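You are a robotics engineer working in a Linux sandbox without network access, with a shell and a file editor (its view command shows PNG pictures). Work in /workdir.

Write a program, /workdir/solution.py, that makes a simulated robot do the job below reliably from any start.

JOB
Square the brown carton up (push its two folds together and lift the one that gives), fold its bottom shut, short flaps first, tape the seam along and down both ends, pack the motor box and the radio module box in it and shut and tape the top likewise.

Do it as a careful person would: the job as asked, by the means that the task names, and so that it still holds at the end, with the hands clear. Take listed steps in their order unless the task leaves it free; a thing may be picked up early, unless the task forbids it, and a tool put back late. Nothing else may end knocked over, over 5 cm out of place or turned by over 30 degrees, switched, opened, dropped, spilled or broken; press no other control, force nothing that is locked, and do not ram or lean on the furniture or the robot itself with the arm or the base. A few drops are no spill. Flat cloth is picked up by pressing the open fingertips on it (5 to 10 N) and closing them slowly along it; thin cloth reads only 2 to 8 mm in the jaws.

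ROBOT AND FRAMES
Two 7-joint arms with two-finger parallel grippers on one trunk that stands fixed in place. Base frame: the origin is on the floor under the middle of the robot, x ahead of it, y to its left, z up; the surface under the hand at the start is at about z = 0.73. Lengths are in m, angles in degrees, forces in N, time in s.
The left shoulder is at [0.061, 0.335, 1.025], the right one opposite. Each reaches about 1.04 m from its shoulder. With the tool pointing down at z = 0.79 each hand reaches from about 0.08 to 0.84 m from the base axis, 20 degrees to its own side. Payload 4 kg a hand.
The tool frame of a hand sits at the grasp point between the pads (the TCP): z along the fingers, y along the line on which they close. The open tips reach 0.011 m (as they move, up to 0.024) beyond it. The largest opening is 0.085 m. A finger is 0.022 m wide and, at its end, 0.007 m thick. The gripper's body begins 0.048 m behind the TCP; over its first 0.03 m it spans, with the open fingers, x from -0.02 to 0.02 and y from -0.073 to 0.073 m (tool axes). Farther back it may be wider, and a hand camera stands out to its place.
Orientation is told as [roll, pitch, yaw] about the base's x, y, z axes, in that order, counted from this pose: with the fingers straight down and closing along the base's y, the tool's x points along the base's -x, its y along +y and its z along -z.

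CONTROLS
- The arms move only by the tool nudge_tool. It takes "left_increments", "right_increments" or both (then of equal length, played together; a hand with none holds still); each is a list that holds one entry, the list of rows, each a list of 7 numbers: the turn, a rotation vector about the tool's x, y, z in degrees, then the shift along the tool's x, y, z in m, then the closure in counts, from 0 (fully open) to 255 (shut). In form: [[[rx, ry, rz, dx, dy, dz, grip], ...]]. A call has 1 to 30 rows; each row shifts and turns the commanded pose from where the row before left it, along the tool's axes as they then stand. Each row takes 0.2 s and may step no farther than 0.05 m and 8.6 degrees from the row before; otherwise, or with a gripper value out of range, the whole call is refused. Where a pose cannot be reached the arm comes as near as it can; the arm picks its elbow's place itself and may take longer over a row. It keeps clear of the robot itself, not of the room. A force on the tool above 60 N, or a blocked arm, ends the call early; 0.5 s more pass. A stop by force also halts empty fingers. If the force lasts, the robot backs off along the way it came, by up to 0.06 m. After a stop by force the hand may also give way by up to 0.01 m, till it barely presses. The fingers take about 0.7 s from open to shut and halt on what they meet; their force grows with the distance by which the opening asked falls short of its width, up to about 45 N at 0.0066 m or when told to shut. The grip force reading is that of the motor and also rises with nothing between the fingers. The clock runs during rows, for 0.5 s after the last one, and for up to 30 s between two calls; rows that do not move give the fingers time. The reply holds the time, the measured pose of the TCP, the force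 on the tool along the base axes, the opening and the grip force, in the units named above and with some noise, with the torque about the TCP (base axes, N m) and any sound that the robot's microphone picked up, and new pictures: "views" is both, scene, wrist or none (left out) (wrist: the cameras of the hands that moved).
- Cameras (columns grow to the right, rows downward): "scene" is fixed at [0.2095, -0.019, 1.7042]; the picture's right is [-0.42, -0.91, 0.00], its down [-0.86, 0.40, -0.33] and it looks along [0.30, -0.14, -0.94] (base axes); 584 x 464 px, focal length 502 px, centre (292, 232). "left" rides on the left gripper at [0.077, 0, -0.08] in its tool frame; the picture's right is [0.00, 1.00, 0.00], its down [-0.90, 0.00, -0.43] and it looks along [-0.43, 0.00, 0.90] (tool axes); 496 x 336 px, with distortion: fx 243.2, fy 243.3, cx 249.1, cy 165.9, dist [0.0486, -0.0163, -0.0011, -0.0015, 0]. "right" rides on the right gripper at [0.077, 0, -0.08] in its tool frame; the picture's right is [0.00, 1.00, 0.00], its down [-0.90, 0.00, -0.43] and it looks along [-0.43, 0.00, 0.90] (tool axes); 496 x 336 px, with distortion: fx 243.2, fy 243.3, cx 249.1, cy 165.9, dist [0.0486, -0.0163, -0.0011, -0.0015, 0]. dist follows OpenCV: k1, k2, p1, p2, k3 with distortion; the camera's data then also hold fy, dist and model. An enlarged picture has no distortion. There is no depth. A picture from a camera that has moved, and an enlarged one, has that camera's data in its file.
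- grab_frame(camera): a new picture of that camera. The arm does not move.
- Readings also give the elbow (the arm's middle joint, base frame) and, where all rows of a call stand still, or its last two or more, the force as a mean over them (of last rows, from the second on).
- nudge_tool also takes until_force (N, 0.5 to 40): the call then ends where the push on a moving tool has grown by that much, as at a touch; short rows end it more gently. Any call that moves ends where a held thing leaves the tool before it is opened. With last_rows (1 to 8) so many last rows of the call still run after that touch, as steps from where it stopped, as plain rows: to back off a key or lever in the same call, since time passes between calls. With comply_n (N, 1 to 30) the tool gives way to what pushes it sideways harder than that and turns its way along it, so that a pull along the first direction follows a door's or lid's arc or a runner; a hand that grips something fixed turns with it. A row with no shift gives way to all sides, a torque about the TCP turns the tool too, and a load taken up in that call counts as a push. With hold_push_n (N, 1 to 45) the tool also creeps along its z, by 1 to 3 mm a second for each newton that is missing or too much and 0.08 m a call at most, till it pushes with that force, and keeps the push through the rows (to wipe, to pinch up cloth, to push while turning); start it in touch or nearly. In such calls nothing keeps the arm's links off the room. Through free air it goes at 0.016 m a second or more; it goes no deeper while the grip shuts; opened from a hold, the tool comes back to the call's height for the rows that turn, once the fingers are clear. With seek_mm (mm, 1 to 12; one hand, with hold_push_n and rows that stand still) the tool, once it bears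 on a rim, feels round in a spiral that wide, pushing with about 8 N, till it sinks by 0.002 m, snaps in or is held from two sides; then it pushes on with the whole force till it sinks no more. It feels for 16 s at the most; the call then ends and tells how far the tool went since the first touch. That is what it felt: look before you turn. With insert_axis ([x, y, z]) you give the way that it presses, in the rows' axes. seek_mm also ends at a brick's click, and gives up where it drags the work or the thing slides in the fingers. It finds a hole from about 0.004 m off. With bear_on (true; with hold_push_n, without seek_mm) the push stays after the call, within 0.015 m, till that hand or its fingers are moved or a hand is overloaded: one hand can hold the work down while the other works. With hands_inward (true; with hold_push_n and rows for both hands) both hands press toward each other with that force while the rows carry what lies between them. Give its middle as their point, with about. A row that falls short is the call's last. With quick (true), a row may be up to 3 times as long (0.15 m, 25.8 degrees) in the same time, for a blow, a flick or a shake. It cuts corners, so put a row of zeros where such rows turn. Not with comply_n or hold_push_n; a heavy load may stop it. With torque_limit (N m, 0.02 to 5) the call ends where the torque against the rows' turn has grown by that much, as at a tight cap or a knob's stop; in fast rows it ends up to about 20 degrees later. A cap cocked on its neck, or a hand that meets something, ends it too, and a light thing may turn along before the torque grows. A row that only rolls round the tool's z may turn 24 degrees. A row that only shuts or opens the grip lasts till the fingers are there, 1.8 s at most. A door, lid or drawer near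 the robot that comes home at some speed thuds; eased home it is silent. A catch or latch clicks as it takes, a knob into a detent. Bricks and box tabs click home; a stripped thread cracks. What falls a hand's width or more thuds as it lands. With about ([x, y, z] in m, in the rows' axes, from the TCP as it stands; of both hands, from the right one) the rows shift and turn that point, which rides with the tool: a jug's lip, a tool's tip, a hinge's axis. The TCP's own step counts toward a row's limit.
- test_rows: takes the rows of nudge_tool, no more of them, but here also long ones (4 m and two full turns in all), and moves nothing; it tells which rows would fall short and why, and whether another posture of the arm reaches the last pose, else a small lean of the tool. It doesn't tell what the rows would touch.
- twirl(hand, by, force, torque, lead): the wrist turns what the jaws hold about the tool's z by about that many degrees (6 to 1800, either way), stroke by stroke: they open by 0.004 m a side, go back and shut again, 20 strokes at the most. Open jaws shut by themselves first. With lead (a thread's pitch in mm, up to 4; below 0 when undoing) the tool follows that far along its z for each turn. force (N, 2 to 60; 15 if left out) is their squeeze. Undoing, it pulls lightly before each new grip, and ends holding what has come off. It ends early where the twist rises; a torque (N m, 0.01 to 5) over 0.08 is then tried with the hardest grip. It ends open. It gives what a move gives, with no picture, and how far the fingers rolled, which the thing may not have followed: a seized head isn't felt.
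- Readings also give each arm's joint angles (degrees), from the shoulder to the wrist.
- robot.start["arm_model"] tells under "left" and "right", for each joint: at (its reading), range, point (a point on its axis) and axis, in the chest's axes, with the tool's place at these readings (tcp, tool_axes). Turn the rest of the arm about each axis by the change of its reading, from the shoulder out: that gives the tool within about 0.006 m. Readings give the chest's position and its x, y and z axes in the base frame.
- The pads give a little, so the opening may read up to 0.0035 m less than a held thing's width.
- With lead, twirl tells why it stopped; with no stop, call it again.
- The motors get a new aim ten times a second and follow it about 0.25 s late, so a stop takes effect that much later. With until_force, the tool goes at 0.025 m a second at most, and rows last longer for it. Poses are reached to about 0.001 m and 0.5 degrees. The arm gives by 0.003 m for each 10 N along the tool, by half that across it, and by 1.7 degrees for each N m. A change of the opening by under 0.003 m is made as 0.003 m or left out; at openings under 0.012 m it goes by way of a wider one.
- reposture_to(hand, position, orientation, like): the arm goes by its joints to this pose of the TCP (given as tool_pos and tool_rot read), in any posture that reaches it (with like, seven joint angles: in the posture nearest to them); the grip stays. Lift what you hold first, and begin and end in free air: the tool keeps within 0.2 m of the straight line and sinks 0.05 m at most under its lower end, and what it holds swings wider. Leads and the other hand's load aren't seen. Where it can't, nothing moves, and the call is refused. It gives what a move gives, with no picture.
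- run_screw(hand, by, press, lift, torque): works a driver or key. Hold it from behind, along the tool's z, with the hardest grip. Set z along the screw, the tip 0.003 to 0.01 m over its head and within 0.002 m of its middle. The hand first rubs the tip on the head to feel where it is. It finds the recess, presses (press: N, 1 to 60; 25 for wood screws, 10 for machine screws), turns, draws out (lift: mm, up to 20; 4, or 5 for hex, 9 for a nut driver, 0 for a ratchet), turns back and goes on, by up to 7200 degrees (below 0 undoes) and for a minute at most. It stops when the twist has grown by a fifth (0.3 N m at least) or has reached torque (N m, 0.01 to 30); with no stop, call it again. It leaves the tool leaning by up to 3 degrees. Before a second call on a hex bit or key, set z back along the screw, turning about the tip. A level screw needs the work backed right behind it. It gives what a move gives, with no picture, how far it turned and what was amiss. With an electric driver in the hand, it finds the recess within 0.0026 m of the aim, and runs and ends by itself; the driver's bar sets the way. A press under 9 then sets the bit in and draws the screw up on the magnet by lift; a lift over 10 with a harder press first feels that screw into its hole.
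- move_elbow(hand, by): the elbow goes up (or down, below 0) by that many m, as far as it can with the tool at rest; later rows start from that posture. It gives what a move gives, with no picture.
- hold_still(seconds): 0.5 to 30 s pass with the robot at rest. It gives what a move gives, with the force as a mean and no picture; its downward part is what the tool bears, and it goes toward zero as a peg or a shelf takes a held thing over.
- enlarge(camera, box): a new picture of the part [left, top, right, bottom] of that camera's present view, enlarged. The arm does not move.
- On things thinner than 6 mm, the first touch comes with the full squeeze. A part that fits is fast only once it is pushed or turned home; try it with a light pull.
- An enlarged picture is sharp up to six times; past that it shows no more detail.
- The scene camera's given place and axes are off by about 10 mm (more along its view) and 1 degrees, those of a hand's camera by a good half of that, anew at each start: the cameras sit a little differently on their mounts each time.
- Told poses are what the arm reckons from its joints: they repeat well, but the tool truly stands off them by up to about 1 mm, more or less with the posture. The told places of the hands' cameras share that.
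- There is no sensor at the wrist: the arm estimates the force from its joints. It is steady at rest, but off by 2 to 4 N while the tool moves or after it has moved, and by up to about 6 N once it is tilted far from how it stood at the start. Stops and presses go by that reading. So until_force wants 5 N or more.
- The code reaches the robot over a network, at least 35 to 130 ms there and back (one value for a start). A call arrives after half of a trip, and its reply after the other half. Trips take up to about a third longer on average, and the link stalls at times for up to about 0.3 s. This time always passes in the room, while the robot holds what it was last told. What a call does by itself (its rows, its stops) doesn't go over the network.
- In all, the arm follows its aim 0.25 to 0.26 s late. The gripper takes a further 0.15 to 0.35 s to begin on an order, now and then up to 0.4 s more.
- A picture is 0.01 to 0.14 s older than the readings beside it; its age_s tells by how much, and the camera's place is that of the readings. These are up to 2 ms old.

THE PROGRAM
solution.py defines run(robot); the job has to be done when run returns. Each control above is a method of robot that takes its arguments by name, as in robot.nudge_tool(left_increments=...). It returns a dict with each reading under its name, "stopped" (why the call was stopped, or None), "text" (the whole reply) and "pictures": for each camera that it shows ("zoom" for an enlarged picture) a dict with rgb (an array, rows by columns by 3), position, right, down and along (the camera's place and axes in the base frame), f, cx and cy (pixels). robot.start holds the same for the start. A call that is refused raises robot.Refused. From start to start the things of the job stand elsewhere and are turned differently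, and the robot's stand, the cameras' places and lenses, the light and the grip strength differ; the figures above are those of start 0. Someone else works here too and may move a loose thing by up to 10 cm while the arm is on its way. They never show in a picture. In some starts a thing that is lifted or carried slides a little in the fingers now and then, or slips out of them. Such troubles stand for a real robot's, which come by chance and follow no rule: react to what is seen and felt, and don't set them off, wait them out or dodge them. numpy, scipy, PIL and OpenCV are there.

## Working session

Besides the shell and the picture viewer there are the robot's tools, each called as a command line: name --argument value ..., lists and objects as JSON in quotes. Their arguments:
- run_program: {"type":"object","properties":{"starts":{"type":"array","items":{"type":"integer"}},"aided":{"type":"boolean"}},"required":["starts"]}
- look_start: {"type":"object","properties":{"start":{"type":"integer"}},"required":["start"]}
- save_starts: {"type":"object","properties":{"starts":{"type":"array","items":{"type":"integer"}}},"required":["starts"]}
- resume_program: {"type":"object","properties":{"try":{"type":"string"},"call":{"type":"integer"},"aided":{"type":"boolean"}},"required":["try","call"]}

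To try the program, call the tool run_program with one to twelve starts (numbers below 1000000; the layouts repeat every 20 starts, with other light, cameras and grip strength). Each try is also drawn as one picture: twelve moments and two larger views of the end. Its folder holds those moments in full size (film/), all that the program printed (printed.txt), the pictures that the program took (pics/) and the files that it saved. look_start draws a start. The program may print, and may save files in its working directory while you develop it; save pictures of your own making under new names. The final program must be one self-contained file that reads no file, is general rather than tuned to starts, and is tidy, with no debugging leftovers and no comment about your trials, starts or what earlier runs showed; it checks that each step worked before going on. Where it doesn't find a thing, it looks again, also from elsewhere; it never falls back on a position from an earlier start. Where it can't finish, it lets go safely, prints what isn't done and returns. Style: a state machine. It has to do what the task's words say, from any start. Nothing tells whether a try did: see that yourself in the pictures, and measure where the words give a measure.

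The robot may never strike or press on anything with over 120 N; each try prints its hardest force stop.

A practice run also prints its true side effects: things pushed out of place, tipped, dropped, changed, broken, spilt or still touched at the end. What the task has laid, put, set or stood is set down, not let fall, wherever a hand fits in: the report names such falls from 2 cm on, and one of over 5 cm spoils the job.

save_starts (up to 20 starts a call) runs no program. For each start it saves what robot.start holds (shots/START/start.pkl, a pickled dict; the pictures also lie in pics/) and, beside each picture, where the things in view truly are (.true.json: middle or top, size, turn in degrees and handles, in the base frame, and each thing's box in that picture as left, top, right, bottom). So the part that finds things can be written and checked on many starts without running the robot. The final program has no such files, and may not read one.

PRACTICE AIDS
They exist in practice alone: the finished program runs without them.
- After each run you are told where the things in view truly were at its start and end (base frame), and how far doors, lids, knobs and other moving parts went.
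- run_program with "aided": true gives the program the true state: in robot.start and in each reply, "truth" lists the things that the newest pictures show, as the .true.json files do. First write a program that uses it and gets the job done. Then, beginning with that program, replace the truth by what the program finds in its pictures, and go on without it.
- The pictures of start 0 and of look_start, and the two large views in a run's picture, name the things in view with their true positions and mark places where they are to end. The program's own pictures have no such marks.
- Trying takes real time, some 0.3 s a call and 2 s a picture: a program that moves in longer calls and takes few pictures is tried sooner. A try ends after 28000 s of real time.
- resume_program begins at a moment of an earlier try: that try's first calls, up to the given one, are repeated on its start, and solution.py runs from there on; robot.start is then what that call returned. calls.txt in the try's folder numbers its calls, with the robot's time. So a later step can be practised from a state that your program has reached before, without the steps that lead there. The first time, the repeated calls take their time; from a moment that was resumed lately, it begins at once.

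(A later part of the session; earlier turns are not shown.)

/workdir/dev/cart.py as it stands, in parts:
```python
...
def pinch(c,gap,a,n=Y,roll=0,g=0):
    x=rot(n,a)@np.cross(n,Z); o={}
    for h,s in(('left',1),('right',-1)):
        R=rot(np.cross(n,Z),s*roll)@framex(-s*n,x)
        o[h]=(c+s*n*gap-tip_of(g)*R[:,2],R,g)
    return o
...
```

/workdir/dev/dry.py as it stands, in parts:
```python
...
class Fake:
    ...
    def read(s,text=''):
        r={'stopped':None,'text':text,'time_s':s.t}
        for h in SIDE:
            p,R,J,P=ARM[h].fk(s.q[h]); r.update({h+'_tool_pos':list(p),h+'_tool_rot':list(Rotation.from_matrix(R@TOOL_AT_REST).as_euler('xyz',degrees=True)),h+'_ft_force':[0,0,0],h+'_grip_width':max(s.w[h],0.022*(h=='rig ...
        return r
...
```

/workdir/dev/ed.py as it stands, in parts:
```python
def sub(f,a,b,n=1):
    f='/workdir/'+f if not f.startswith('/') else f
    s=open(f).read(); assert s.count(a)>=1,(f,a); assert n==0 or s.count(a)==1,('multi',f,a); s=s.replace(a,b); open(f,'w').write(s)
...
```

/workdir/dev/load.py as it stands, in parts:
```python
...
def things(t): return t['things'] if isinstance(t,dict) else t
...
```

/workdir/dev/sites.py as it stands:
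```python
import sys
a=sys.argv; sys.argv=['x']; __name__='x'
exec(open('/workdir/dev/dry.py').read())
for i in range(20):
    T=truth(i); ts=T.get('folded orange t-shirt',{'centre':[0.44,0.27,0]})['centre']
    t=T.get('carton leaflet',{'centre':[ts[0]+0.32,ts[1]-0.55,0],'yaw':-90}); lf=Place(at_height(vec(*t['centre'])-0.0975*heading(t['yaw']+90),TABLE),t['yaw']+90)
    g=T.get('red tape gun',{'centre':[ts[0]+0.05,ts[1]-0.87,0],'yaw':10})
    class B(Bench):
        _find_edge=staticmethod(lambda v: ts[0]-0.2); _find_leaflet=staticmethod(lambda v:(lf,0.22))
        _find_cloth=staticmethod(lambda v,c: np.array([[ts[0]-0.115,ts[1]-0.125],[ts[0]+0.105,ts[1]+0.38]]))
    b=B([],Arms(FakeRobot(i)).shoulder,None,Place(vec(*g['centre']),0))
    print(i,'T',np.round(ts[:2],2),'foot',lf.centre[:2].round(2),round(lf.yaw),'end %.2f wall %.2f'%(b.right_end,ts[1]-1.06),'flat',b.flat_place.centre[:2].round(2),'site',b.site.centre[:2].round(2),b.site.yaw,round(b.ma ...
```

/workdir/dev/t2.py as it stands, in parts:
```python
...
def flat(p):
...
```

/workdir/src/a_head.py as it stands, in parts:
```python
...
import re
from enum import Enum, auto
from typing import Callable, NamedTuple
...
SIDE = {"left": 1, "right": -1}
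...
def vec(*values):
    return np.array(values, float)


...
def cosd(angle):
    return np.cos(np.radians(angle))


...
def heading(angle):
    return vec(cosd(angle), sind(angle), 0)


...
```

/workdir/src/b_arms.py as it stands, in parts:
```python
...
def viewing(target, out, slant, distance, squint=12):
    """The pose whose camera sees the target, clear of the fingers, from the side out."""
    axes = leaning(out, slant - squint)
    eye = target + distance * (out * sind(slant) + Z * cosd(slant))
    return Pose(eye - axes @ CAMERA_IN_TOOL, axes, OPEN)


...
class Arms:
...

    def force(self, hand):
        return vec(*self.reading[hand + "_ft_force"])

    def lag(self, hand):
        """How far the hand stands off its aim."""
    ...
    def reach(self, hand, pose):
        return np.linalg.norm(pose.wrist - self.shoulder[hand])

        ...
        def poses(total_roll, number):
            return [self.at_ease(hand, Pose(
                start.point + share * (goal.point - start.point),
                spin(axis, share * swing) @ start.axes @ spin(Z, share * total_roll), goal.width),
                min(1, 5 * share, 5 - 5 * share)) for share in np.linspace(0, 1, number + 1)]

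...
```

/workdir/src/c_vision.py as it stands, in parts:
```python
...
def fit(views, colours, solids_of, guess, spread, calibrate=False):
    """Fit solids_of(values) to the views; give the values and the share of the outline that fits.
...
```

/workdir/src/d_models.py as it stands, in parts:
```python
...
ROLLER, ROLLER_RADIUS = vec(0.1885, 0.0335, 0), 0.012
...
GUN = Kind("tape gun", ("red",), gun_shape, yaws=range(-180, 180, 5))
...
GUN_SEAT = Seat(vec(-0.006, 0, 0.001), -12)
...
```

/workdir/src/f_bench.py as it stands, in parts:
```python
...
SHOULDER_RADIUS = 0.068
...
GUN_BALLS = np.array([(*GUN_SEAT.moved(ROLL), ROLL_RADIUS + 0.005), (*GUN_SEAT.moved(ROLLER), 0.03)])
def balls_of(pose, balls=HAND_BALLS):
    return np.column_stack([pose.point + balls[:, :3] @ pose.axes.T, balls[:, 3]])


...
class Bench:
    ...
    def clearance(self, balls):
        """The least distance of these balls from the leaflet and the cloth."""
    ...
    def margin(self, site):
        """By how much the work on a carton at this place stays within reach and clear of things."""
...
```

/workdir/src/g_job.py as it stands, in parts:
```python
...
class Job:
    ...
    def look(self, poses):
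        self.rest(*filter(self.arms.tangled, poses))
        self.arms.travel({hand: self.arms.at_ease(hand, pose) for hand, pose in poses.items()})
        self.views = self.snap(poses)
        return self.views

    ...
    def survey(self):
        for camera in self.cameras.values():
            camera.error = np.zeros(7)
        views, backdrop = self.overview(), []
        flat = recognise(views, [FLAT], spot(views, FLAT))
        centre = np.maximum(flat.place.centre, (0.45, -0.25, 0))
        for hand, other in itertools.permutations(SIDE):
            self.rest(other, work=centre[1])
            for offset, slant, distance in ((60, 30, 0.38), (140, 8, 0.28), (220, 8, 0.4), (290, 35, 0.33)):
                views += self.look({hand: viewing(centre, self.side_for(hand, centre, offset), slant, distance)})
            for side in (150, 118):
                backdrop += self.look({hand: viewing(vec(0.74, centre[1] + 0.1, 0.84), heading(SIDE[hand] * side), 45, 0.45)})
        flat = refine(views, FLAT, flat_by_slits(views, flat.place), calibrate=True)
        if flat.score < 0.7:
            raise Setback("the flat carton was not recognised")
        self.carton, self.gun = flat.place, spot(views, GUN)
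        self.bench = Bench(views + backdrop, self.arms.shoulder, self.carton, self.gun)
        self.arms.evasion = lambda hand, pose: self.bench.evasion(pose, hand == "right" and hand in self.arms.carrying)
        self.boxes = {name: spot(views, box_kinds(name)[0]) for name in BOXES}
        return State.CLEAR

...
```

```bash
cd /workdir && cat src/d_models.py src/e_poses.py src/f_bench.py
```

```text
# --------------------------------------------------------------------------------- things

CARD = 0.0035
HALF_LENGTH, HALF_WIDTH, HALF_HEIGHT = 0.1, 0.07, 0.05
FLAP = 0.071
# From the middle of the carton's height to the creases of its long and short flaps.
LONG_CREASE, SHORT_CREASE = 0.0485, 0.0445
# Height of the carton's middle and of its upper end, upright and upside down.
MIDDLE = {True: HALF_HEIGHT, False: LONG_CREASE + FLAP}
TOP = {upright: TABLE + middle + HALF_HEIGHT for upright, middle in MIDDLE.items()}
BOXES = {"radio module box": ("green", (0.095, 0.052, 0.032)),
         "motor box": ("blue", (0.056, 0.056, 0.04))}
# The tape gun's own axes: x along its handle toward the roller, z toward the side that it lies on.
GUN_GRIP_HEIGHT, GUN_HANDLE_WIDTH = 0.029, 0.02
ROLL, ROLL_RADIUS = vec(0.083, -0.028, 0), 0.055
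ROLLER, ROLLER_RADIUS = vec(0.1885, 0.0335, 0), 0.012
CORNER_SIGNS = np.array([(x, y, z) for x in (-1, 1) for y in (-1, 1) for z in (-1, 1)])


class Kind(NamedTuple):
    """A thing in one of its states: its colours, and its solids as they depend on some angles."""
    name: str
    colours: tuple
    shape: Callable
    angles: tuple = ()
    yaws: range = range(-90, 90, 5)


class Sighting(NamedTuple):
    kind: Kind
    place: Place
    angles: np.ndarray
    score: float

    @property
    def solids(self):
        return placed(self.kind.shape(*self.angles), self.place)

    @property
    def shear(self):
        return self.angles[0]

    @property
    def long_flaps(self):
        return self.angles[1::2]

    @property
    def short_flaps(self):
        return self.angles[2::2]


def block(middle, *half_edges):
    return middle + CORNER_SIGNS @ np.array(half_edges)


def placed(shape, place):
    axes = spin(Z, place.yaw)
    return [solid @ axes.T + place.centre for solid in shape]


def carton_panels(shear, upper=(0, 0, 0, 0), lower=0):
    """Walls and flaps around the z axis; upper and lower are the angles of the flaps.

    The walls come in the order right, far, left, near. A square carton has a shear of 90.
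    """
    length, width = HALF_LENGTH * X, HALF_WIDTH * heading(shear)
    panels = []
    for index, (middle, half) in enumerate(((-width, length), (length, width),
                                            (width, -length), (-length, -width))):
        out = unit(vec(half[1], -half[0], 0))
        middle = middle + CARD / 2 * out
        crease = SHORT_CREASE if index % 2 else LONG_CREASE
        panels.append(block(middle, half, CARD / 2 * out, crease * Z))
        for up, angle in ((Z, upper[index]), (-Z, lower)):
            flap = FLAP / 2 * (up * cosd(angle) - out * sind(angle))
            panels.append(block(middle + crease * up + flap, half - CARD * unit(half), flap,
                                CARD / 2 * (out * cosd(angle) + up * sind(angle))))
    return panels


def flat_shape():
    """The carton as it comes: x from fold to fold, with the short panel on top at -x."""
    axes = np.column_stack([X, Z, -Y])
    return [panel @ axes.T + (CARD + HALF_WIDTH * sind(2)) * Z for panel in carton_panels(2)]


def tube_shape(shear):
    """The opened carton on a short wall, with x along the tube; at a low shear it leans to +y."""
    axes = np.column_stack([Z, Y, -X]) @ spin(Z, 90 - shear)
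    return [panel @ axes.T + (CARD + HALF_LENGTH * sind(shear)) * Z for panel in carton_panels(shear)]


def standing(upright, long_flaps, short_flaps):
    """The carton on its shut bottom or upside down, with each upper flap at any of its angles."""
    def shape(shear, *flaps):
        return [panel + MIDDLE[upright] * Z for panel in carton_panels(shear, flaps, 90 * upright)]
    return [Kind("upright carton" if upright else "upturned carton", ("card", "tape"), shape, (90, *flaps))
            for flaps in itertools.product(long_flaps, short_flaps, repeat=2)]


def gun_shape():
    """The red parts of the tape gun: the hub of its roll and its handle."""
    hub = np.array([vec(ROLL[0], -ROLL[1], 0.0535) + 0.037 * heading(angle)
                    for angle in range(0, 360, 15)])
    return [hub, block(vec(-0.0415, 0, 0.028), 0.0635 * X, GUN_HANDLE_WIDTH / 2 * Y, 0.0135 * Z)]


def box_kinds(name):
    """The box on each of its faces, with its longer side along x."""
    colour, (length, width, height) = BOXES[name]
    sizes = dict.fromkeys([(length, width, height), (length, height, width), (width, height, length)])
    return [Kind(name, (colour,), lambda size=size: [block(size[2] / 2 * Z, *np.diag(size) / 2)])
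            for size in sizes]


FLAT = Kind("flat carton", ("card",), flat_shape)
TUBE = Kind("opened carton", ("card",), tube_shape, (90,))
GUN = Kind("tape gun", ("red",), gun_shape, yaws=range(-180, 180, 5))


def refine(views, kind, place, calibrate=False):
    """The sighting that fits the views best, starting from this place."""
    def place_of(values):
        return Place(vec(values[0], values[1], place.centre[2]), values[2])

    values, score = fit(views, kind.colours,
                        lambda values: placed(kind.shape(*values[3:]), place_of(values)),
                        vec(*place.centre[:2], place.yaw, *kind.angles),
                        vec(0.03, 0.03, 10, *[8] * len(kind.angles)), calibrate)
    return Sighting(kind, place_of(values), values[3:], score)


def recognise(views, kinds, place, radius=0.13):
    """The best sighting of any of these kinds, at this place or else within the radius."""
    def best(sightings):
        return max(sightings, key=lambda sighting: sighting.score)

    sighting = best(refine(views, kind, place) for kind in kinds)
    if sighting.score < 0.8:
        found = best(refine(views, kind, guess) for kind in kinds[:3] for guess in search(
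            views, kind.colours, kind.shape(*kind.angles), place.centre, kind.yaws, radius))
        sighting = best([sighting, found] + [refine(views, kind, found.place) for kind in kinds])
    return refine(views, FLAT, flat_by_slits(views, sighting.place)) if sighting.kind is FLAT else sighting


def spot(views, kind):
    """Roughly where the views agree on a patch of the thing's colour and size."""
    corners = np.vstack(kind.shape(*kind.angles))
    area = cv2.contourArea(cv2.convexHull(corners[:, :2].astype(np.float32)))
    patches = [patch for view in views for patch in view.patches(kind.colours, TABLE + corners[:, 2].mean())
               if 0.15 * area < patch.area < 5 * area and patch.middle[0] > 0.18]
    if not patches:
        raise Setback(f"the {kind.name} was not found")
    middles, areas = np.array([patch.middle for patch in patches]), vec(*(patch.area for patch in patches))
    votes = np.minimum(areas, area) * (np.linalg.norm(middles - middles[:, None], axis=2) < 0.7 * area ** 0.5)
    return Place(at_height(np.average(middles, axis=0, weights=votes[votes.sum(axis=1).argmax()]), TABLE), 0)


def flat_by_slits(views, place):
    """Of the two yaws at which a flat carton fits, the one at which its slits look darkest."""
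    def brightness(place):
        slits = np.array([[place.at(along, side * across, 0.011) for side in (1, -1)
                           for across in np.linspace(0.06, 0.11, 8)]
                          for along in np.arange(-0.045, -0.015, 0.001)])
        return sum(view.sample(view.light, view.project(slits), 1).mean(axis=1).min() for view in views)
    return min((Place(place.centre, wrap(place.yaw + turn + 90) - 90) for turn in (0, 180)), key=brightness)


def still_there(views, sighting):
    """Whether the views show the thing's outline where it was sighted."""
    expected = found = 0
    for view in views:
        outline = Outline(view, sighting.solids)
        expected += len(outline.pixels)
        distance = np.linalg.norm(view.position - np.vstack(sighting.solids), axis=1).min()
        outline.snap(view.mask(sighting.kind.colours), round(0.007 * view.focal[0] / max(distance, 0.1)))
        found += len(outline.pixels)
    return (found + 10) / (expected + 10) > 0.65


class Seat(NamedTuple):
    """How the gun sits in the hand: how far it has slid, and by what angle its nose has drooped."""
    slide: np.ndarray
    droop: float

    def moved(self, points):
        return points @ spin(Y, self.droop) + self.slide

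    def hand(self, gun):
        """The pose of the hand that holds the gun in this pose."""
        axes = gun.axes @ spin(Y, self.droop)
        return Pose(gun.point - axes @ self.slide, axes, gun.width)

    def near(self, other):
        return np.linalg.norm(self.slide - other.slide) < 0.012 and abs(self.droop - other.droop) < 8


# Pads that lie aslant on the front end of the handle let the roller press hardest.
GUN_SEAT = Seat(vec(-0.006, 0, 0.001), -12)


def seat_of_gun(view, hand):
    """The gun's seat, if it shows in a view from the camera of the hand that holds it in this pose."""
    shape = [(solid - GUN_GRIP_HEIGHT * Z) * (1, -1, -1) for solid in gun_shape()]

    def solids(values):
        return [hand.point + Seat(values[:3], values[3]).moved(solid) @ hand.axes.T for solid in shape]

    values, score = max((fit([view], GUN.colours, solids, vec(*GUN_SEAT.slide + slide * X, GUN_SEAT.droop + droop),
                             vec(0.006, 0.002, 0.003, 20))
                         for slide in np.arange(-0.004, 0.08, 0.012) for droop in range(-8, 40, 4)), key=lambda found: found[1])
    return Seat(values[:3], values[3]) if score > POOR_FIT else None


def contents(views, carton):
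    """For each box that the views show in the open carton, its place along it."""
    places = {name: carton.local(patch.middle) for name, (colour, _) in BOXES.items() for view in views
              for patch in view.patches((colour,), TABLE + 0.04)[:1] if patch.area > 0.0008}
    return {name: along for name, (along, across, _) in places.items()
            if abs(along) < HALF_LENGTH and abs(across) < HALF_WIDTH}


def seam_of(top):
    return np.linspace(top.at(-0.09, 0), top.at(0.09, 0), 19)


def shows_tape(views, points):
    return np.mean([view.sample(view.mask(("tape", "roll", "orange")), view.project(points)) for view in views]) > 0.4


def bare_share(views, points, normal, aside):
    """The share of these points on a face that look no more red than the card aside of them."""
    gains = [np.full(len(points), np.nan)]
    for view in views:
        if unit(view.position - points.mean(axis=0)) @ normal > 0.12:
            pixels = view.project(points + np.outer([-1, -0.25, 0.25, 1], aside)[:, None])
            red = view.sample(view.chroma[..., 0] + np.log(view.light) / 2, pixels)
            gains.append(vec(-0.5, 0.5, 0.5, -0.5) @ np.where(view.sample(view.hidden, pixels, 1) > 0, np.nan, red))
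    return np.mean(np.fmax.reduce(gains) < 0.05)


# ---------------------------------------------------------------------------------- poses

FAR_SLOPE, NEAR_SLOPE = 80, 5  # of the gun's handle, at the two ends of the carton
BESIDE, PASSING_HEIGHT = -0.125, 0.85  # where the roller passes the carton: across it, and up


def pressing_poses(flat, height):
    """Closed fingertips on the flat carton, far enough apart to steer it."""
    return both(lambda hand: touching(flat.at(-SIDE[hand] * 0.09, 0, 0.011 + height), Z,
                                      leaning(heading(SIDE[hand] * 70), 14), SHUT))


def squaring_poses(flat, angle, back=0.0):
    """The right hand bars one fold; the left one straddles the other, raised by this angle."""
    squeeze = np.interp(angle, [0, 1, 2, 4, 6, 8, 10, 20, 30, 50, 70], [2, 14, 22, 27, 27, 18, 14, 8, 5, 3, 2])
    squeeze = squeeze / 1000 - back

    lean, width, wall = 20, 0.04, 2 * HALF_LENGTH
    fold = flat.at(0.03 - wall * cosd(angle) - CARD * sind(angle), 0,
                   CARD + wall * sind(angle) - CARD * cosd(angle) * (angle > 0))
    height = (TABLE + wall * sind(angle) - width * sind(lean)
              + np.interp(angle, [0, 10, 45, 80, 110], [0.0143, 0.0135, 0.005, 0.003, 0.005]))
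    under = max(0, fold[2] - height) * min(sind(lean) / cosd(lean), cosd(angle) / sind(max(angle, 1)))
    axes = frame(-Z * cosd(lean) + flat.e * sind(lean), flat.n)
    lifter = (at_height(fold + (under + squeeze) * flat.e, height) - fingertip(width) * axes[:, 2]
              + width / 2 * (flat.e * cosd(lean) + Z * sind(lean)))

    bar_lean, bar_width = np.interp(angle, [40, 85], [0, 24]), 0.0485
    rise = 0.002 + 0.022 * sind(bar_lean)
    along = 0.17 + CARD * angle / 90 - squeeze - (angle > 40) * (rise - CARD) * cosd(angle) / sind(max(angle, 30))
    bar_axes = leaning(flat.e, bar_lean)
    bar = flat.at(along, 0, rise) + 0.011 * bar_axes[:, 0] - fingertip(bar_width) * bar_axes[:, 2]
    return {"left": Pose(lifter, axes, width), "right": Pose(bar, bar_axes, bar_width)}


def pinching_poses(place, angle, gap):
    """Closed fingertips against both long walls, turned by this angle about the line between them."""
    camera_side = spin(place.n, angle) @ place.e

    def pose(hand):
        out = SIDE[hand] * place.n
        axes = spin(camera_side, SIDE[hand] * 20 * cosd(angle) + place.yaw * sind(angle)) @ frame(-out, camera_side)
        return touching(place.centre + (HALF_WIDTH + CARD + gap) * out, out, axes, SHUT)
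    return both(pose)


def on_flap(hinge, out, angle, radius):
    """A point on the outer face of a flap that is folded by this angle, and the normal there."""
    normal = out * cosd(angle) + Z * sind(angle)
    return hinge + radius * (Z * cosd(angle) - out * sind(angle)) + 0.002 * normal, normal


def end_for(top, hand):
    """The way to the hand's end of the carton: the near end for the hand that it stands in front of."""
    return np.sign(0.1 - top.centre[1]) * SIDE[hand] * top.e


def short_flap_pose(top, hand, angle):
    out = end_for(top, hand)
    axes = spin(end_for(top, "right"), np.interp(angle, [0, 70, 130], [22, 8, 4])) @ leaning(out, 6)
    radius = np.interp(angle, [60, 125], [0.05, 0.045])
    return touching(*on_flap(top.at(0, 0, -0.0055) + 0.102 * out, out, angle, radius), axes, SHUT)


def long_flap_pose(top, hand, angle):
    """The fingertips press on the flap's edge while its crease is stiff, so that the carton does not slide."""
    out = SIDE[hand] * top.n
    point, normal = on_flap(top.at(0, SIDE[hand] * 0.072, -0.0015), out, angle,
                            np.interp(angle, [25, 50, 80], [FLAP - 0.004, 0.048, 0.042]))
    overlap = np.interp(angle, [0, 25, 45], [0.011, 0.0065, 0])
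    return touching(point - overlap * normal, normal, leaning(out, 30), OPEN)


def keeping_pose(top, height):
    """One finger on each short flap."""
    return touching(top.at(0, 0.03, height), Z, leaning(top.n), OPEN)


def straddling_pose(top, height):
    """One finger on each long flap, at the near end of the seam."""
    return touching(top.at(-0.075, 0, height), Z, frame(-Z * cosd(10) + top.e * sind(10), top.e), 0.06)


def steadying_pose(top, height, across=0.053):
    """Both fingers on the left long flap, clear of the tape."""
    return touching(top.at(0.02, across, height), Z, leaning(top.n, 30), OPEN)


def gun_axes(yaw, slope, roll):
    """The gun's axes: at a roll of 0 it lies on its side, at 90 its roller is level."""
    return spin(Z, yaw) @ spin(Y, slope) @ spin(X, roll + 180)


def resting_pose(nose, slope, roll):
    """The gun with the lower end of its roller resting on the table at this place."""
    axes = gun_axes(nose.yaw, slope, roll)
    rim = ROLLER_RADIUS * np.linalg.norm(axes[:2, 2]) + np.interp(roll, [0, 25, 55], [0.002, -0.001, -0.004]) * (slope > 0)
    return Pose(nose.at(0, 0, rim) - axes @ (ROLLER + GUN_GRIP_HEIGHT * Z), axes, SHUT)


def gun_pose(top, along, up, slope, across=0.0):
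    """The gun's roller at this point, with its handle rising toward the robot by the slope."""
    axes = gun_axes(top.yaw, slope, 90)
    return Pose(top.at(along, across, up) - axes @ ROLLER, axes, SHUT)


def passing_pose(top):
    """The gun on its way round the far corner of the carton, turned so as to spare the wrist."""
    return gun_pose(Place(at_height(top.at(0.125, BESIDE), PASSING_HEIGHT), top.yaw - 10), 0, 0, FAR_SLOPE)


def rolling_pose(top, along, up, facing, slope, force):
    """The aim that presses the roller on a point of the carton with this force, as the arm gives."""
    normal = top.e * cosd(facing) + Z * sind(facing)
    pose = gun_pose(top, along, up, slope).shifted(ROLLER_RADIUS * normal)
    swing = np.cross(top.n, pose.axes @ ROLLER)
    return pose.shifted(-force * (vec(0.0011, 0.0011, 0.0005) * normal + 0.05 * (swing @ normal) * swing))


def paths_of(poses):
    """From a list of poses for both hands to a list for each hand."""
    return {hand: [entry[hand] for entry in poses] for hand in poses[0]}


# ---------------------------------------------------------------------------------- bench

LEAFLET_HALF_WIDTH, LEAFLET_HEIGHT, LEAFLET_LEAN = 0.21, 0.265, 30
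CLOTH_HEIGHT = 0.045
SHOULDER_RADIUS = 0.068
# The ys and yaws at which the gun can pass to the right of its arm's shoulder, and to the left.
SITES = ((np.arange(-0.2, 0.07, 0.01), range(5, 27, 3)), (np.arange(0.16, 0.21, 0.01), (-2, 1, 4)))
END_WALL = HALF_LENGTH + 0.004
TAPE_LEG = 0.045
# Balls (x, y, z, radius) that cover a hand and the gun in it, in the tool's axes.
HAND_BALLS = np.array([(0, 0, 0, 0.03), (0, 0.05, -0.06, 0.025), (0, -0.05, -0.06, 0.025),
                       (0.077, 0, -0.08, 0.03), (0, 0, -0.09, 0.046), (0, 0, -0.13, 0.046), (0, 0, -HAND, 0.048)])
GUN_BALLS = np.array([(*GUN_SEAT.moved(ROLL), ROLL_RADIUS + 0.005), (*GUN_SEAT.moved(ROLLER), 0.03)])


def balls_of(pose, balls=HAND_BALLS):
    return np.column_stack([pose.point + balls[:, :3] @ pose.axes.T, balls[:, 3]])


def landmarks(views):
    """Points in space that show in two of the views."""
    sift, points = cv2.SIFT_create(contrastThreshold=0.02), [np.zeros((0, 3))]
    marks = [sift.detectAndCompute((160 * view.light).clip(0, 255).astype(np.uint8), 1 - view.hidden)
             for view in views]
    for first, second in itertools.combinations(range(len(views)), 2):
        if min(len(marks[first][0]), len(marks[second][0])) < 10:
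            continue
        matches = [best for best, other in cv2.BFMatcher().knnMatch(marks[first][1], marks[second][1], k=2)
                   if best.distance < 0.75 * other.distance]
        if len(matches) < 4:
            continue
        eye, rays = views[first].rays(np.array([marks[first][0][m.queryIdx].pt for m in matches]))
        other_eye, others = views[second].rays(np.array([marks[second][0][m.trainIdx].pt for m in matches]))
        normals = np.cross(rays, others)
        parallax = np.linalg.norm(normals, axis=1) + 1e-9
        depth = np.sum(np.cross(other_eye - eye, others) * normals, axis=1) / parallax ** 2
        meeting = (np.abs(normals @ (other_eye - eye)) < 0.004 * parallax) & (parallax > 0.2) & (depth > 0.1)
        points.append((eye + rays * depth[:, None])[meeting])
    return np.vstack(points)


class Bench:
    """What stands in the way on the table, and the places that this leaves for the work."""

    def __init__(self, views, shoulders, carton, gun):
        self.shoulders = shoulders
        self.right_end = gun.centre[1] - 0.14
        self.edge = self._find_edge(views)
        self.leaflet, self.leaflet_half_width = self._find_leaflet(views)
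        self.cloth = self._find_cloth(views, carton)
        self.flat_place = self._plan_flat_place()
        self._wrists, self._tools, self._balls = self._work_envelope()
        self.site = max((Place(vec(x, y, TABLE), yaw) for x in np.arange(0.36, 0.55, 0.01)
                         for ys, yaws in SITES for y in ys for yaw in yaws),
                        key=lambda site: min(self.margin(site), 0.029) - 0.0002 * abs(site.yaw - 14)
                        - 0.01 * np.linalg.norm(site.centre - self.flat_place.centre))

    @staticmethod
    def _find_edge(views):
        """The x at which the views most often turn bright: the table's front edge."""
        xs = np.arange(0.12, 0.42, 0.004)
        grid = np.array([[[(x + y * sind(skew), y, TABLE) for x in xs] for y in np.arange(-0.45, 0.45, 0.02)]
                         for skew in range(-2, 3)])
        votes = 0
        for view in views:
            pixels = view.project(grid)
            bare = view.sample(view.hidden | view.mask(("card",)), pixels, 1) == 0
            light = np.where(bare, view.sample(view.light, pixels), np.nan)
            votes += np.sum(light[..., 3:] > np.maximum(1.08 * light[..., :-3], 0.7), axis=1)
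        return xs[votes.max(axis=0).argmax()] + 0.006

    @staticmethod
    def _find_cloth(views, carton):
        """The least and the greatest x and y of the clothes that lie to the left of the carton."""
        rims = [patch.rim for view in views for patch in view.patches(("orange",), TABLE + 0.03)
                if patch.area > 0.006 and patch.middle[1] > carton.centre[1] + 0.2]
        return np.percentile(np.vstack(rims), [2, 98], axis=0) if rims else None

    @staticmethod
    def _find_leaflet(views):
        """The middle of the foot of the leaflet that leans back behind the work, and its half width."""
        points = landmarks(views)
        height = points[:, 2] - TABLE
        feet = (points - np.outer(height, X * sind(LEAFLET_LEAN) / cosd(LEAFLET_LEAN) + Z))[
            (height > 0.055) & (height < LEAFLET_HEIGHT) & (points[:, 0] > 0.45)]

        def on_line(place):
            return np.abs(place.local(feet)[:, 0]) < 0.01

        line = max((Place(vec(x, 0, TABLE), yaw) for x in np.arange(0.45, 0.95, 0.005)
                    for yaw in range(-20, 21, 2)), key=lambda place: on_line(place).sum())
        along, across, _ = line.local(feet[on_line(line)]).T
        if len(across) < 40:
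            raise Setback("the leaflet was not found")
        right, left = np.percentile(across, [1, 99])
        unseen = max(0, 2 * LEAFLET_HALF_WIDTH - 0.03 - (left - right))
        return Place(line.at(np.median(along), (left + right) / 2), line.yaw), LEAFLET_HALF_WIDTH + unseen / 2

    def clearance(self, balls):
        """The least distance of these balls from the leaflet and the cloth."""
        along, across, up = self.leaflet.local(balls[:, :3]).T
        distance = np.max([up * sind(LEAFLET_LEAN) - along * cosd(LEAFLET_LEAN), up - LEAFLET_HEIGHT,
                           np.abs(across) - self.leaflet_half_width], axis=0)
        if self.cloth is not None:
            beside = np.maximum(self.cloth[0] - balls[:, :2], balls[:, :2] - self.cloth[1]).max(axis=1)
            distance = np.minimum(distance, np.maximum(beside, up - CLOTH_HEIGHT))
        return np.min(distance - balls[:, 3])

    def evasion(self, pose, with_gun):
        """How far a hand in this pose has to give way, back and up, to pass clear of things."""
        balls = balls_of(pose, np.vstack([HAND_BALLS, GUN_BALLS]) if with_gun else HAND_BALLS)
        return next(way for way in np.arange(0, 1, 0.005)
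                    if self.clearance(balls + way * np.append(BACK_AND_UP, 0)) > 0.015)

    def drawn_back(self, place, points, gap):
        """The place, moved toward the robot until these points of it clear what stands behind."""
        for _ in range(40):
            balls = np.column_stack([placed([points], place)[0], np.zeros(len(points))])
            if self.clearance(balls) > gap:
                break
            place = place._replace(centre=place.centre - 0.005 * X)
        return place

    def gun_way(self, gun, carton):
        """The gun's poses from where it lies to where it is held on edge beside the carton.

        It is too heavy at the nose to be held out flat, so it is rolled on edge before that leaves the table.
        """
        outline = vec((0, 0, 0.02), (-0.04, 0.08, 0.02))
        start = Place(gun.at(ROLLER[0], -ROLLER[1]), gun.yaw)

        def beside(roll):
            return self.drawn_back(Place(carton.at(0.02, -0.095 - 0.117 * cosd(roll)), carton.yaw), outline, 0.03)

        end = beside(0)
        slide = [self.drawn_back(Place(start.centre + share * (end.centre - start.centre),
                                       start.yaw + share * wrap(end.yaw - start.yaw)), outline, 0.03)
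                 for share in np.linspace(0, 1, 12)]
        return ([resting_pose(start, slope, 0) for slope in (0, 2)] + [resting_pose(nose, 6, 0) for nose in slide]
                + [resting_pose(beside(roll), 6 + roll / 4, roll) for roll in range(5, 80, 5)]
                + [gun_pose(carton, 0.02, 0.04, 35, BESIDE)])

    def _plan_flat_place(self):
        y = 0.1 if self.cloth is None else min(0.1, self.cloth[0, 1] - 0.26)
        rim = np.array([(along, 0.12, 0) for along in np.linspace(-0.17, 0.17, 9)])
        return self.drawn_back(Place(vec(max(0.46, self.edge + 0.15), y, TABLE), -90), rim, 0.025)

    def _work_envelope(self):
        """Wrists and balls of the poses that limit where the standing carton can be worked on."""
        pinch = paths_of([pinching_poses(Place(0.82 * Z, 0), 0, 0.03), pinching_poses(Place(0.885 * Z, 0), 90, 0.03)])
        stations = ((0.125, -TAPE_LEG, FAR_SLOPE), (0.04, 0.012, FAR_SLOPE), (-0.1, 0.012, 25),
                    (-0.125, 0, NEAR_SLOPE), (-0.125, -TAPE_LEG, NEAR_SLOPE))
        gun = [gun_pose(Place(height * Z, 0), *station) for height in TOP.values() for station in stations]
        gun = [GUN_SEAT.hand(pose) for pose in gun + [passing_pose(Place(0 * Z, 0))]]
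        poses = {"left": pinch["left"][:1], "right": pinch["right"] + gun}
        corners = np.column_stack([block(TABLE * Z, END_WALL * X, HALF_WIDTH * Y, 0 * Z), np.full(8, 0.01)])
        balls = [balls_of(pose) for pose in pinch["left"] + poses["right"]] + [balls_of(pose, GUN_BALLS) for pose in gun]
        tools = np.array([pose.axes[:, 2] for pose in poses["right"]])
        return both(lambda hand: np.array([pose.wrist for pose in poses[hand]])), tools, np.vstack(balls + [corners])

    def margin(self, site):
        """By how much the work on a carton at this place stays within reach and clear of things."""
        ground = site.level(0)
        wrists = both(lambda hand: placed([self._wrists[hand]], ground)[0] - self.shoulders[hand])
        reach = np.linalg.norm(np.vstack(list(wrists.values())), axis=1)
        elbows = elbow_for(wrists["right"])
        rightmost = self.shoulders["right"][1] + np.minimum(wrists["right"], elbows)[:, 1].min()
        bend = np.sum((wrists["right"] - elbows) / FOREARM * (self._tools @ spin(Z, site.yaw).T), axis=1).min()
        balls = np.column_stack([placed([self._balls[:, :3]], ground)[0], self._balls[:, 3]])
        near_corner = min(site.at(-END_WALL, side * HALF_WIDTH)[0] for side in (1, -1))
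        self.parts = (reach.min() - 0.245, 0.728 - reach.max(), self.clearance(balls),
                   near_corner - self.edge + 0.005, rightmost - 0.05 - self.right_end, 0.2 * (bend - cosd(120)),
                   np.min(np.linalg.norm((balls[:, :3] - self.shoulders["right"])[:, :2], axis=1) - balls[:, 3]) - SHOULDER_RADIUS)
        return min(self.parts)

    def parking_spot(self, taken):
        """A free place for a box, to the left of the work and near the left shoulder."""
        def free(point):
            return (self.clearance(np.array([(*point, 0.07)])) > 0
                    and all(np.linalg.norm((point - other)[:2]) > 0.115 for other in taken))
        spots = [vec(x, y, TABLE) for x in np.arange(max(0.38, self.edge + 0.1), 0.8, 0.01)
                 for y in self.flat_place.centre[1] + np.arange(0.3, 0.6, 0.01)]
        return Place(min(filter(free, spots), key=lambda point: np.linalg.norm(point - self.shoulders["left"])), 0)
```

```bash
cd /workdir && cat dev/ed.py && cat mk.sh && awk 'length>120 {print FILENAME":"FNR": "length}' src/*.py; python3 - <<'E'
import ast,re
src=''.join(open(f'/workdir/src/{n}').read() for n in sorted(__import__('os').listdir('/workdir/src')) if n.endswith('.py'))
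t=ast.parse(src)
names=set()
for n in ast.walk(t):
    if isinstance(n,(ast.FunctionDef,ast.ClassDef)): names.add(n.name)
    if isinstance(n,ast.Name) and isinstance(n.ctx,ast.Store): names.add(n.id)
    if isinstance(n,ast.Attribute) and isinstance(n.ctx,ast.Store): names.add(n.attr)
    if isinstance(n,ast.alias): names.add(n.asname or n.name)
    if isinstance(n,ast.arg): names.add(n.arg)
for k in sorted(names):
    c=len(re.findall(r'\b'+re.escape(k)+r'\b',src))
    if c<2: print(k,c)
print(len(re.findall(r'\.force\(',src)))
E
python3 -m pyflakes --version; grep -n "parts" dev/*.py | head
```

```text
def sub(f,a,b,n=1):
    f='/workdir/'+f if not f.startswith('/') else f
    s=open(f).read(); assert s.count(a)>=1,(f,a); assert n==0 or s.count(a)==1,('multi',f,a); s=s.replace(a,b); open(f,'w').write(s)
A,B,C,D,E,F,G=['src/'+x+'.py' for x in 'a_head b_arms c_vision d_models e_poses f_bench g_job'.split()]
#!/bin/bash
cd /workdir; cat src/*.py "$@" > solution.py; python3 -m py_compile solution.py
src/d_models.py:211: 128
src/e_poses.py:97: 123
src/f_bench.py:157: 121
src/f_bench.py:173: 131
src/g_job.py:280: 126
align 1
auto 1
check_tape 1
fold_long 1
fold_short 1
put_gun_back 1
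survey 1
0
dev/c2.py:25:    def rep(tag): b.show(tag); b.parts()
dev/c2.py:28:    b.move(**both(np.arange(-25,123,7)),hold=2,views='scene'); b.parts()
dev/c2.py:30:    b.move(**{h:[raised(short_pose(k,h,52),0.07*Z+0.03*SIDE[h]*k.e),raised(short_pose(k,h,52),0.07*Z+0.03*SIDE[h]*k.e+0.14*SIDE[h]*k.n)] for h in SIDE},views='scene'); b.parts()
dev/c2.py:35:    b.move(left=[keep(0.04),keep(-0.024)],step=0.008,hold=2,views='scene'); b.parts()
dev/c2.py:36:    b.move(right=[lp('right',a) for a in np.arange(-25,66,5)],hold=2,views='scene'); b.parts()
dev/c2.py:37:    b.move(left=[keep(0.1),raised(lp('left',-25),0.06*Z+0.01*k.n)],views='scene'); b.parts()
dev/c2.py:38:    b.move(left=[lp('left',a) for a in np.arange(-25,66,5)],hold=1,views='scene'); b.parts()
dev/c2.py:40:    b.move(**{h:[lp(h,a) for a in np.arange(85,20,-10)]+[raised(lp(h,25),0.08*Z+0.06*SIDE[h]*k.n)] for h in SIDE},views='scene'); b.parts()
dev/c2.py:46:        r=b.r; print(tag,r['time_s'],'FR',(b.force('right')@B).round(1),'M',(V(*r['right_moment'])@B).round(2),'w',r['right_grip_width'],'FL',(b.force('left')@B).round(1),'roller',(roller_now(b)-k.c)@B,[l for l in r['text'].split('\n') if 'heard' in l]); b.parts()
dev/c2.py:63:    b.move(right=[(p+0.0005*Z,),(None,None,grip_of(0.06))],step=0.003,hold=3); b.move(right=(p+0.15*Z,),left=beside(k,0.1,0.15),views='scene'); b.parts(); gun_in_hand(b)
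python3.13: No module named pyflakes
```

```bash
cd /workdir && cp -r src bak/src_089 && grep -n "\.force(\|\.parts\b" dev/hook.py dev/sites.py dev/all.sh dev/dry*.py 2>/dev/null | cut -c1-200; python3 - <<'E'
exec(open('/workdir/dev/ed.py').read())
sub(A,"from enum import Enum, auto","from enum import Enum")
sub(B,'''    def force(self, hand):
        return vec(*self.reading[hand + "_ft_force"])

''','')
sub(D,'''    values, score = max((fit([view], GUN.colours, solids, vec(*GUN_SEAT.slide + slide * X, GUN_SEAT.droop + droop),
                             vec(0.006, 0.002, 0.003, 20))
                         for slide in np.arange(-0.004, 0.08, 0.012) for droop in range(-8, 40, 4)), key=lambda found: found[1])
''','''    guesses = [vec(*GUN_SEAT.slide + slide * X, GUN_SEAT.droop + droop)
               for slide in np.arange(-0.004, 0.08, 0.012) for droop in range(-8, 40, 4)]
    values, score = max((fit([view], GUN.colours, solids, guess, vec(0.006, 0.002, 0.003, 20)) for guess in guesses),
                        key=lambda found: found[1])
''')
sub(E,'''    rim = ROLLER_RADIUS * np.linalg.norm(axes[:2, 2]) + np.interp(roll, [0, 25, 55], [0.002, -0.001, -0.004]) * (slope > 0)
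''','''    lift = np.interp(roll, [0, 25, 55], [0.002, -0.001, -0.004]) if slope else 0
    rim = ROLLER_RADIUS * np.linalg.norm(axes[:2, 2]) + lift
''')
sub(F,'''        balls = [balls_of(pose) for pose in pinch["left"] + poses["right"]] + [balls_of(pose, GUN_BALLS) for pose in gun]
''','''        balls = [balls_of(pose) for pose in pinch["left"] + poses["right"]]
        balls += [balls_of(pose, GUN_BALLS) for pose in gun]
''')
sub(F,'''    def margin(self, site):
        """By how much the work on a carton at this place stays within reach and clear of things."""
''','''    def margin(self, site):
        """By how much the work on a carton at this place stays within reach and clear of things."""
''')
sub(F,'''        self.parts = (reach.min() - 0.245, 0.728 - reach.max(), self.clearance(balls),
                   near_corner - self.edge + 0.005, rightmost - 0.05 - self.right_end, 0.2 * (bend - cosd(120)),
                   np.min(np.linalg.norm((balls[:, :3] - self.shoulders["right"])[:, :2], axis=1) - balls[:, 3]) - SHOULDER_RADIUS)
        return min(self.parts)
''','''        to_shoulder = np.linalg.norm((balls[:, :3] - self.shoulders["right"])[:, :2], axis=1) - balls[:, 3]
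        return min(reach.min() - 0.245, 0.728 - reach.max(), 0.2 * (bend - cosd(120)),
                   to_shoulder.min() - SHOULDER_RADIUS, self.clearance(balls),
                   near_corner - self.edge + 0.005, rightmost - 0.05 - self.right_end)
''')
sub(G,'''            for side in (150, 118):
                backdrop += self.look({hand: viewing(vec(0.74, centre[1] + 0.1, 0.84), heading(SIDE[hand] * side), 45, 0.45)})
''','''            for side in (150, 118):
                backdrop += self.look({hand: viewing(behind, heading(SIDE[hand] * side), 45, 0.45)})
''')
sub(G,'''        centre = np.maximum(flat.place.centre, (0.45, -0.25, 0))
''','''        centre = np.maximum(flat.place.centre, (0.45, -0.25, 0))
        behind = vec(0.74, centre[1] + 0.1, 0.84)
''')
E
awk 'length>120 {print FILENAME":"FNR": "length}' src/*.py; cat dev/all.sh; cat dev/hook.py
```

```text
dev/hook.py:74:    print('     ',tag,*[f"{h[0]} lag {(1000*a.lag(h)).round(1)} F {a.force(h).round(1)} w {a.measured(h).width}" for h in SIDE],_flaps())
dev/hook.py:94:    if max(np.linalg.norm(self.lag(h)) for h in paths)>0.006 or max(np.linalg.norm(self.force(h)) for h in paths)>9:
dev/hook.py:95:        fr=_sys._getframe(1); fr.f_code.co_name!='sweep' and print(f'      [{_N[0]}] {fr.f_code.co_name}',*[f"{h[0]} lag {(1000*self.lag(h)).round(0)} F {self.force(h).round(0)}" for h 
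dev/hook.py:118:    print(tag,'roller',(1000*roller).round(1),round(slope,1),'FR',(a.force('right')@B).round(1),'M',(vec(*a.reading['right_moment'])@B).round(2),'FL',(a.force('left')@B).round(1),'wall
dev/hook.py:122:    print(f'        [{_N[0]}] roller',(1000*top.local(m.point+m.axes@self.seat.moved(ROLLER))).round(),round(math.degrees(math.atan2(-G[2,0],G[:,0]@top.e))),'FR',(a.force('right')@B).r
dev/sites.py:12:    print(i,'T',np.round(ts[:2],2),'foot',lf.centre[:2].round(2),round(lf.yaw),'end %.2f wall %.2f'%(b.right_end,ts[1]-1.06),'flat',b.flat_place.centre[:2].round(2),'site',b.site.centr
cd /workdir; (python3 dev/dry.py -r $1 0 1 2 3 4 5 6 7 8 9 > /tmp/a.txt &  python3 dev/dry.py -r $1 10 11 12 13 14 15 16 17 18 19 > /tmp/b.txt; wait); cat /tmp/a.txt /tmp/b.txt | grep -v 'T rJ6hi=117$' | sed 's/: site.*calls=[0-9]* \[\]//' | cut -c1-150 | awk '/^==/{h=$0;if(length($0)>8){print;h=""};next}{if(h)print h;h="";print}'


# ---- DEV HOOK
import pickle as _pk, traceback as _tb, time as _time, os as _os
np.set_printoptions(precision=3, suppress=True, linewidth=200)
_VERBOSE=True; _T={}; _LOG=[]; _N=[0]; _FRESH=set()
import sys as _sys, types as _types
_m=_types.ModuleType('sol'); _sys.modules['sol']=_m
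for _c in (Place,Camera,Bench,Pose,Seat): _c.__module__='sol'; setattr(_m,_c.__name__,_c)
_JOB=[None]; _STILL={}
def _CARRY(): return _JOB[0] and 'left' in _JOB[0].arms.carrying or _JOB[0] and _JOB[0].arms.measured('right').width<0.01 and _JOB[0].arms.carrying
class _Spy:
    def __init__(s,r):
        s._r=r; s.start=dict(r.start); s.Refused=r.Refused; s.note(r.start)
        if s.start['time_s']>0.5:
            z=_pk.load(open('/workdir/shots/0/start.pkl','rb')); s.start.setdefault('arm_model',z['arm_model']); s.start.update(pictures=z['pictures'])
            s.start.setdefault('chest position',z['chest position'])
    def note(s,r):
        t=r.get('truth')
        if t:
            t=t['things'] if isinstance(t,dict) else t
            for x in t:
                k=(x['name'],x['centre'][2]>0.75) if 'centre' in x else ('',0)
                if 'leaflet' in k[0] or 'shirt' in k[0]:
                    if k in _STILL and np.linalg.norm(vec(*x['centre'])-_STILL[k])>0.0018: print(f'      [{_N[0]}] NUDGED',k[0],(1000*(vec(*x['centre'])-_STILL[k])).round())
                    _STILL[k]=vec(*x['centre'])
            _T.update({x['name']:x for x in t}); _FRESH.update(x['name'] for x in t)
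    def __getattr__(s,n):
        def f(**k):
            _N[0]+=1; r=getattr(s._r,n)(**k); s.note(r)
            if r.get('time_s',0)>1700: raise _Abort()
            if n=='reposture_to': print(f'      [{_N[0]}] reposture',k['hand'],[int(q) for q in r[k['hand']+'_joint angles']])
            if n=='grab_frame': _LOG.append((_N[0],k['camera'],r['pictures'][k['camera']]))
            for l in r['text'].split('\n'):
                if 'short by' in l or (l.startswith('heard') and set(l[7:].split(', '))-{'rip'}): print(f'      [{_N[0]}]',l[:150])
            if r.get('stopped') and not ('held thing left' in r['stopped'] and not _CARRY()): print(f'      [{_N[0]}] stop:',r['stopped'][:130])
            return r
        return f
def _truth(kind):
    if kind.name in BOXES: t=_T[kind.name]; return vec(*t['centre']),t['yaw'],90
    if kind is GUN: t=_T['red tape gun']; return vec(*t['centre'])+spin(Z,t['yaw'])@vec(-0.047,-0.017,0),t['yaw'],360
    t=_T['brown carton']
    if kind is FLAT: return vec(*t['centre'])+0.07*heading(t['yaw']),t['yaw'],360
    if 'brown carton back wall' in _T and 'brown carton back wall' in _FRESH: return (vec(*t['centre'])+vec(*_T['brown carton back wall']['centre']))/2,t['yaw'],90
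    return vec(*t['centre']),t['yaw'],90
def _flaps(): return ' '.join(sorted(''.join(w[0] for w in k.split()[2:]).upper()+f"{t['now']:.0f}" for k,t in _T.items() if 'now' in t and k in _FRESH))
_recognise=recognise
def recognise(views,kinds,place,radius=0.13):
    t0=_time.process_time(); s=_recognise(views,kinds,place,radius); e=''
    try: c,y,p=_truth(s.kind); e=f"err {(1000*(s.place.centre-c))[:2].round(1)} {wrap(s.place.yaw-y,p):.1f} "+(_flaps() if len(s.angles) and (s.score<0.8 or _VERBOSE) else '')
    except KeyError: pass
    print(f"   [{_N[0]}] saw {s.kind.name} {s.place.centre[:2]} {s.place.yaw:.1f} {s.angles.round(0)} q={s.score:.2f} moved {1000*np.linalg.norm(s.place.centre-place.centre):.0f} {e} ({_time.process_time()-t0:.1f}s)")
    _FRESH.clear(); return s
def _wrap_state(name):
    f=getattr(Job,name)
    def g(self):
        _JOB[0]=self; a=self.arms; print(f"   [{_N[0]}] t={a.reading['time_s']:.0f}",*[[int(q) for q in a.reading[h+'_joint angles']] for h in SIDE])
        try: _pk.dump({k:v for k,v in self.__dict__.items() if k not in('robot','arms','views')}|{'state':name},open(f'job_{_N[0]}.pkl','wb'))
        except Exception as e: print('pickle',e)
        try: r=f(self)
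        except Setback as e:
            _SETBACKS[0]+=1
            if _SETBACKS[0]>=_MAXSET: print('setback',e); raise _Abort()
            print('      at',[(x.name,x.lineno) for x in _tb.extract_tb(e.__traceback__)[1:4]],*[(a.measured(h).point,[int(q) for q in a.reading[h+'_joint angles']]) for h in SIDE]); raise
        if name=='survey':
            b=self.bench; print('   cams',*[(c.error*[1000,1000,1000,1,1,1,1]).round(1) for c in self.cameras.values()]); print(f'   edge {b.edge:.3f} leaflet',b.leaflet.centre[:2],b.leaflet.yaw,round(b.leaflet_half_width,3),'cloth',None if b.cloth is None else b.cloth.ravel(),'flat',b.flat_place.centre[:2],'site',b.site.centre[:2],b.site.yaw,round(b.margin(b.site),3))
        if name=='tape': print('   heard',{k:a.heard.count(k) for k in set(a.heard)})
        return r
    setattr(Job,name,g)
for _s in State:
    if hasattr(Job,_s.name.lower()): _wrap_state(_s.name.lower())
_run=run
def _show(a,tag=''):
    print('     ',tag,*[f"{h[0]} lag {(1000*a.lag(h)).round(1)} F {a.force(h).round(1)} w {a.measured(h).width}" for h in SIDE],_flaps())
def _resumed(robot,run,n):
    job=Job(robot); d=_pk.load(open(f'/workdir/runs/{run}/job_{n}.pkl','rb')); st=d.pop('state'); job.__dict__.update(d); _N[0]=n
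    if job.bench: job.arms.evasion=lambda hand,pose: job.bench.evasion(pose,hand=='right' and hand in job.arms.carrying)
    for h in SIDE:
        if job.arms.aim[h].width>0.083: job.arms.aim[h]=job.arms.aim[h].opened(OPEN)
    return job,State[st.upper()]
class _Abort(BaseException): pass
_SETBACKS=[0]; _MAXSET=6
def run(robot):
    out=_sys.stdout; _sys.stdout=open('log.txt','w',buffering=1)
    try:
        if 'experiment' in globals(): experiment(_Spy(robot))
        else: _run(_Spy(robot))
    except _Abort: print('ABORTED')
    except Exception: _tb.print_exc(file=_sys.stdout); print('CRASH',file=out)
    finally: _sys.stdout=out; _pk.dump(_LOG,open('views.pkl','wb')); _pk.dump(_ROWS,open('rows.pkl','wb'))
_move=Arms.move
def _move2(self,paths,step=0.04,turn=8.0,rest=0,touch=None):
    r=_move(self,paths,step,turn,rest,touch)
    if max(np.linalg.norm(self.lag(h)) for h in paths)>0.006 or max(np.linalg.norm(self.force(h)) for h in paths)>9:
        fr=_sys._getframe(1); fr.f_code.co_name!='sweep' and print(f'      [{_N[0]}] {fr.f_code.co_name}',*[f"{h[0]} lag {(1000*self.lag(h)).round(0)} F {self.force(h).round(0)}" for h in paths])
    return r
Arms.move=_move2
_still=still_there
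def still_there(views,sighting):
    ex=fo=0
    for view in views:
        o=Outline(view,sighting.solids); ex+=len(o.pixels); d=np.linalg.norm(view.position-np.vstack(sighting.solids),axis=1).min()
        o.snap(view.mask(sighting.kind.colours),round(0.007*view.focal[0]/max(d,0.1))); fo+=len(o.pixels)
    print(f'      [{_N[0]}] confirm {sighting.kind.name} {fo}/{ex}'); return _still(views,sighting)
_ROWS=[]; _play=Arms._play
def _play2(self,rows,limits):
    before={h:(tuple(self.aim[h]),self.reading[h+'_joint angles']) for h in SIDE}; _play(self,rows,limits)
    _ROWS.append((_N[0],before,[{h:tuple(p) for h,p in r.items()} for r in rows],{h:self.reading[h+'_joint angles'] for h in SIDE},self.reading['stopped']))
    for h in rows[0]:
        q=self.reading[h+'_joint angles']
        if self.reading[h+'_elbow'][2]<0.98 or abs(q[5])>112 or max(abs(q[i]) for i in(0,2,4,6))>168: print(f'      [{_N[0]}] joints',h,[int(x) for x in q],'elbow',self.reading[h+'_elbow'])
Arms._play=_play2

def _state(job,robot,tag,save=False):
    a=job.arms; top=job.carton.level(TOP[job.upright]); B=spin(Z,top.yaw); _FRESH.clear(); pic=robot.grab_frame(camera='scene')
    m=a.measured('right'); roller=top.local(m.point+m.axes@ROLLER); t=_T['brown carton']; c=top.local(vec(*t['centre']))
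    slope=math.degrees(math.atan2(-m.axes[2,0],m.axes[:,0]@top.e))
    print(tag,'roller',(1000*roller).round(1),round(slope,1),'FR',(a.force('right')@B).round(1),'M',(vec(*a.reading['right_moment'])@B).round(2),'FL',(a.force('left')@B).round(1),'wall',(1000*c).round(),t['yaw'],'gun',(1000*top.local(vec(*_T['red tape gun']['centre']))).round(),a.heard,_flaps() if save else ''); a.heard.clear()
_guide=Job.guide_gun
def _guide2(self,*p,**k):
    a=self.arms; n=len(a.heard); _guide(self,*p,**k); top=self.carton.level(TOP[self.upright]); B=spin(Z,top.yaw); m=a.measured('right'); G=m.axes@spin(Y,-self.seat.droop)
    print(f'        [{_N[0]}] roller',(1000*top.local(m.point+m.axes@self.seat.moved(ROLLER))).round(),round(math.degrees(math.atan2(-G[2,0],G[:,0]@top.e))),'FR',(a.force('right')@B).round(1),'Mz',round(vec(*a.reading['right_moment'])@G[:,2],2),'FL',(a.force('left')@B).round(0),'w',m.width,'J6',int(a.reading['right_joint angles'][5]),' '.join(a.heard[n:]))
Job.guide_gun=_guide2
_cont=contents
def contents(views,carton):
    r=_cont(views,carton); print('   inside',r,{n:(1000*carton.local(vec(*_T[n]['centre']))).round() for n in BOXES if n in _T}); return r

_seat=seat_of_gun
def seat_of_gun(view,hand):
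    s=_seat(view,hand); t=_T.get('red tape gun')
    if s is None: print('      seat not found'); return s
    print(f'      [{_N[0]}] seat',(1000*s.slide).round(1),round(s.droop,1),'roller',(1000*(s.moved(ROLLER)-GUN_SEAT.moved(ROLLER))).round(1),'true centre',t and (1000*(vec(*t['centre'])-hand.point)@hand.axes).round(1)); return s

def _legs(job,robot):
    job.see_carton(*standing(job.upright,[90,45],[90])); top=job.carton.level(TOP[job.upright]); ims=[]
    ends = both(lambda hand: end_for(top, hand))
    views = job.look(both(lambda hand: viewing(top.at(0, 0, -0.03) + 0.1 * ends[hand], unit(ends[hand] + 1.2 * SIDE[hand] * top.n), 58, 0.25)))
_bare=bare_share
def bare_share(views,points,normal,aside):
    r=_bare(views,points,normal,aside); print('      bare',round(r,2),'cos',[round(float(unit(v.position-points.mean(axis=0))@normal),2) for v in views]); return r
```

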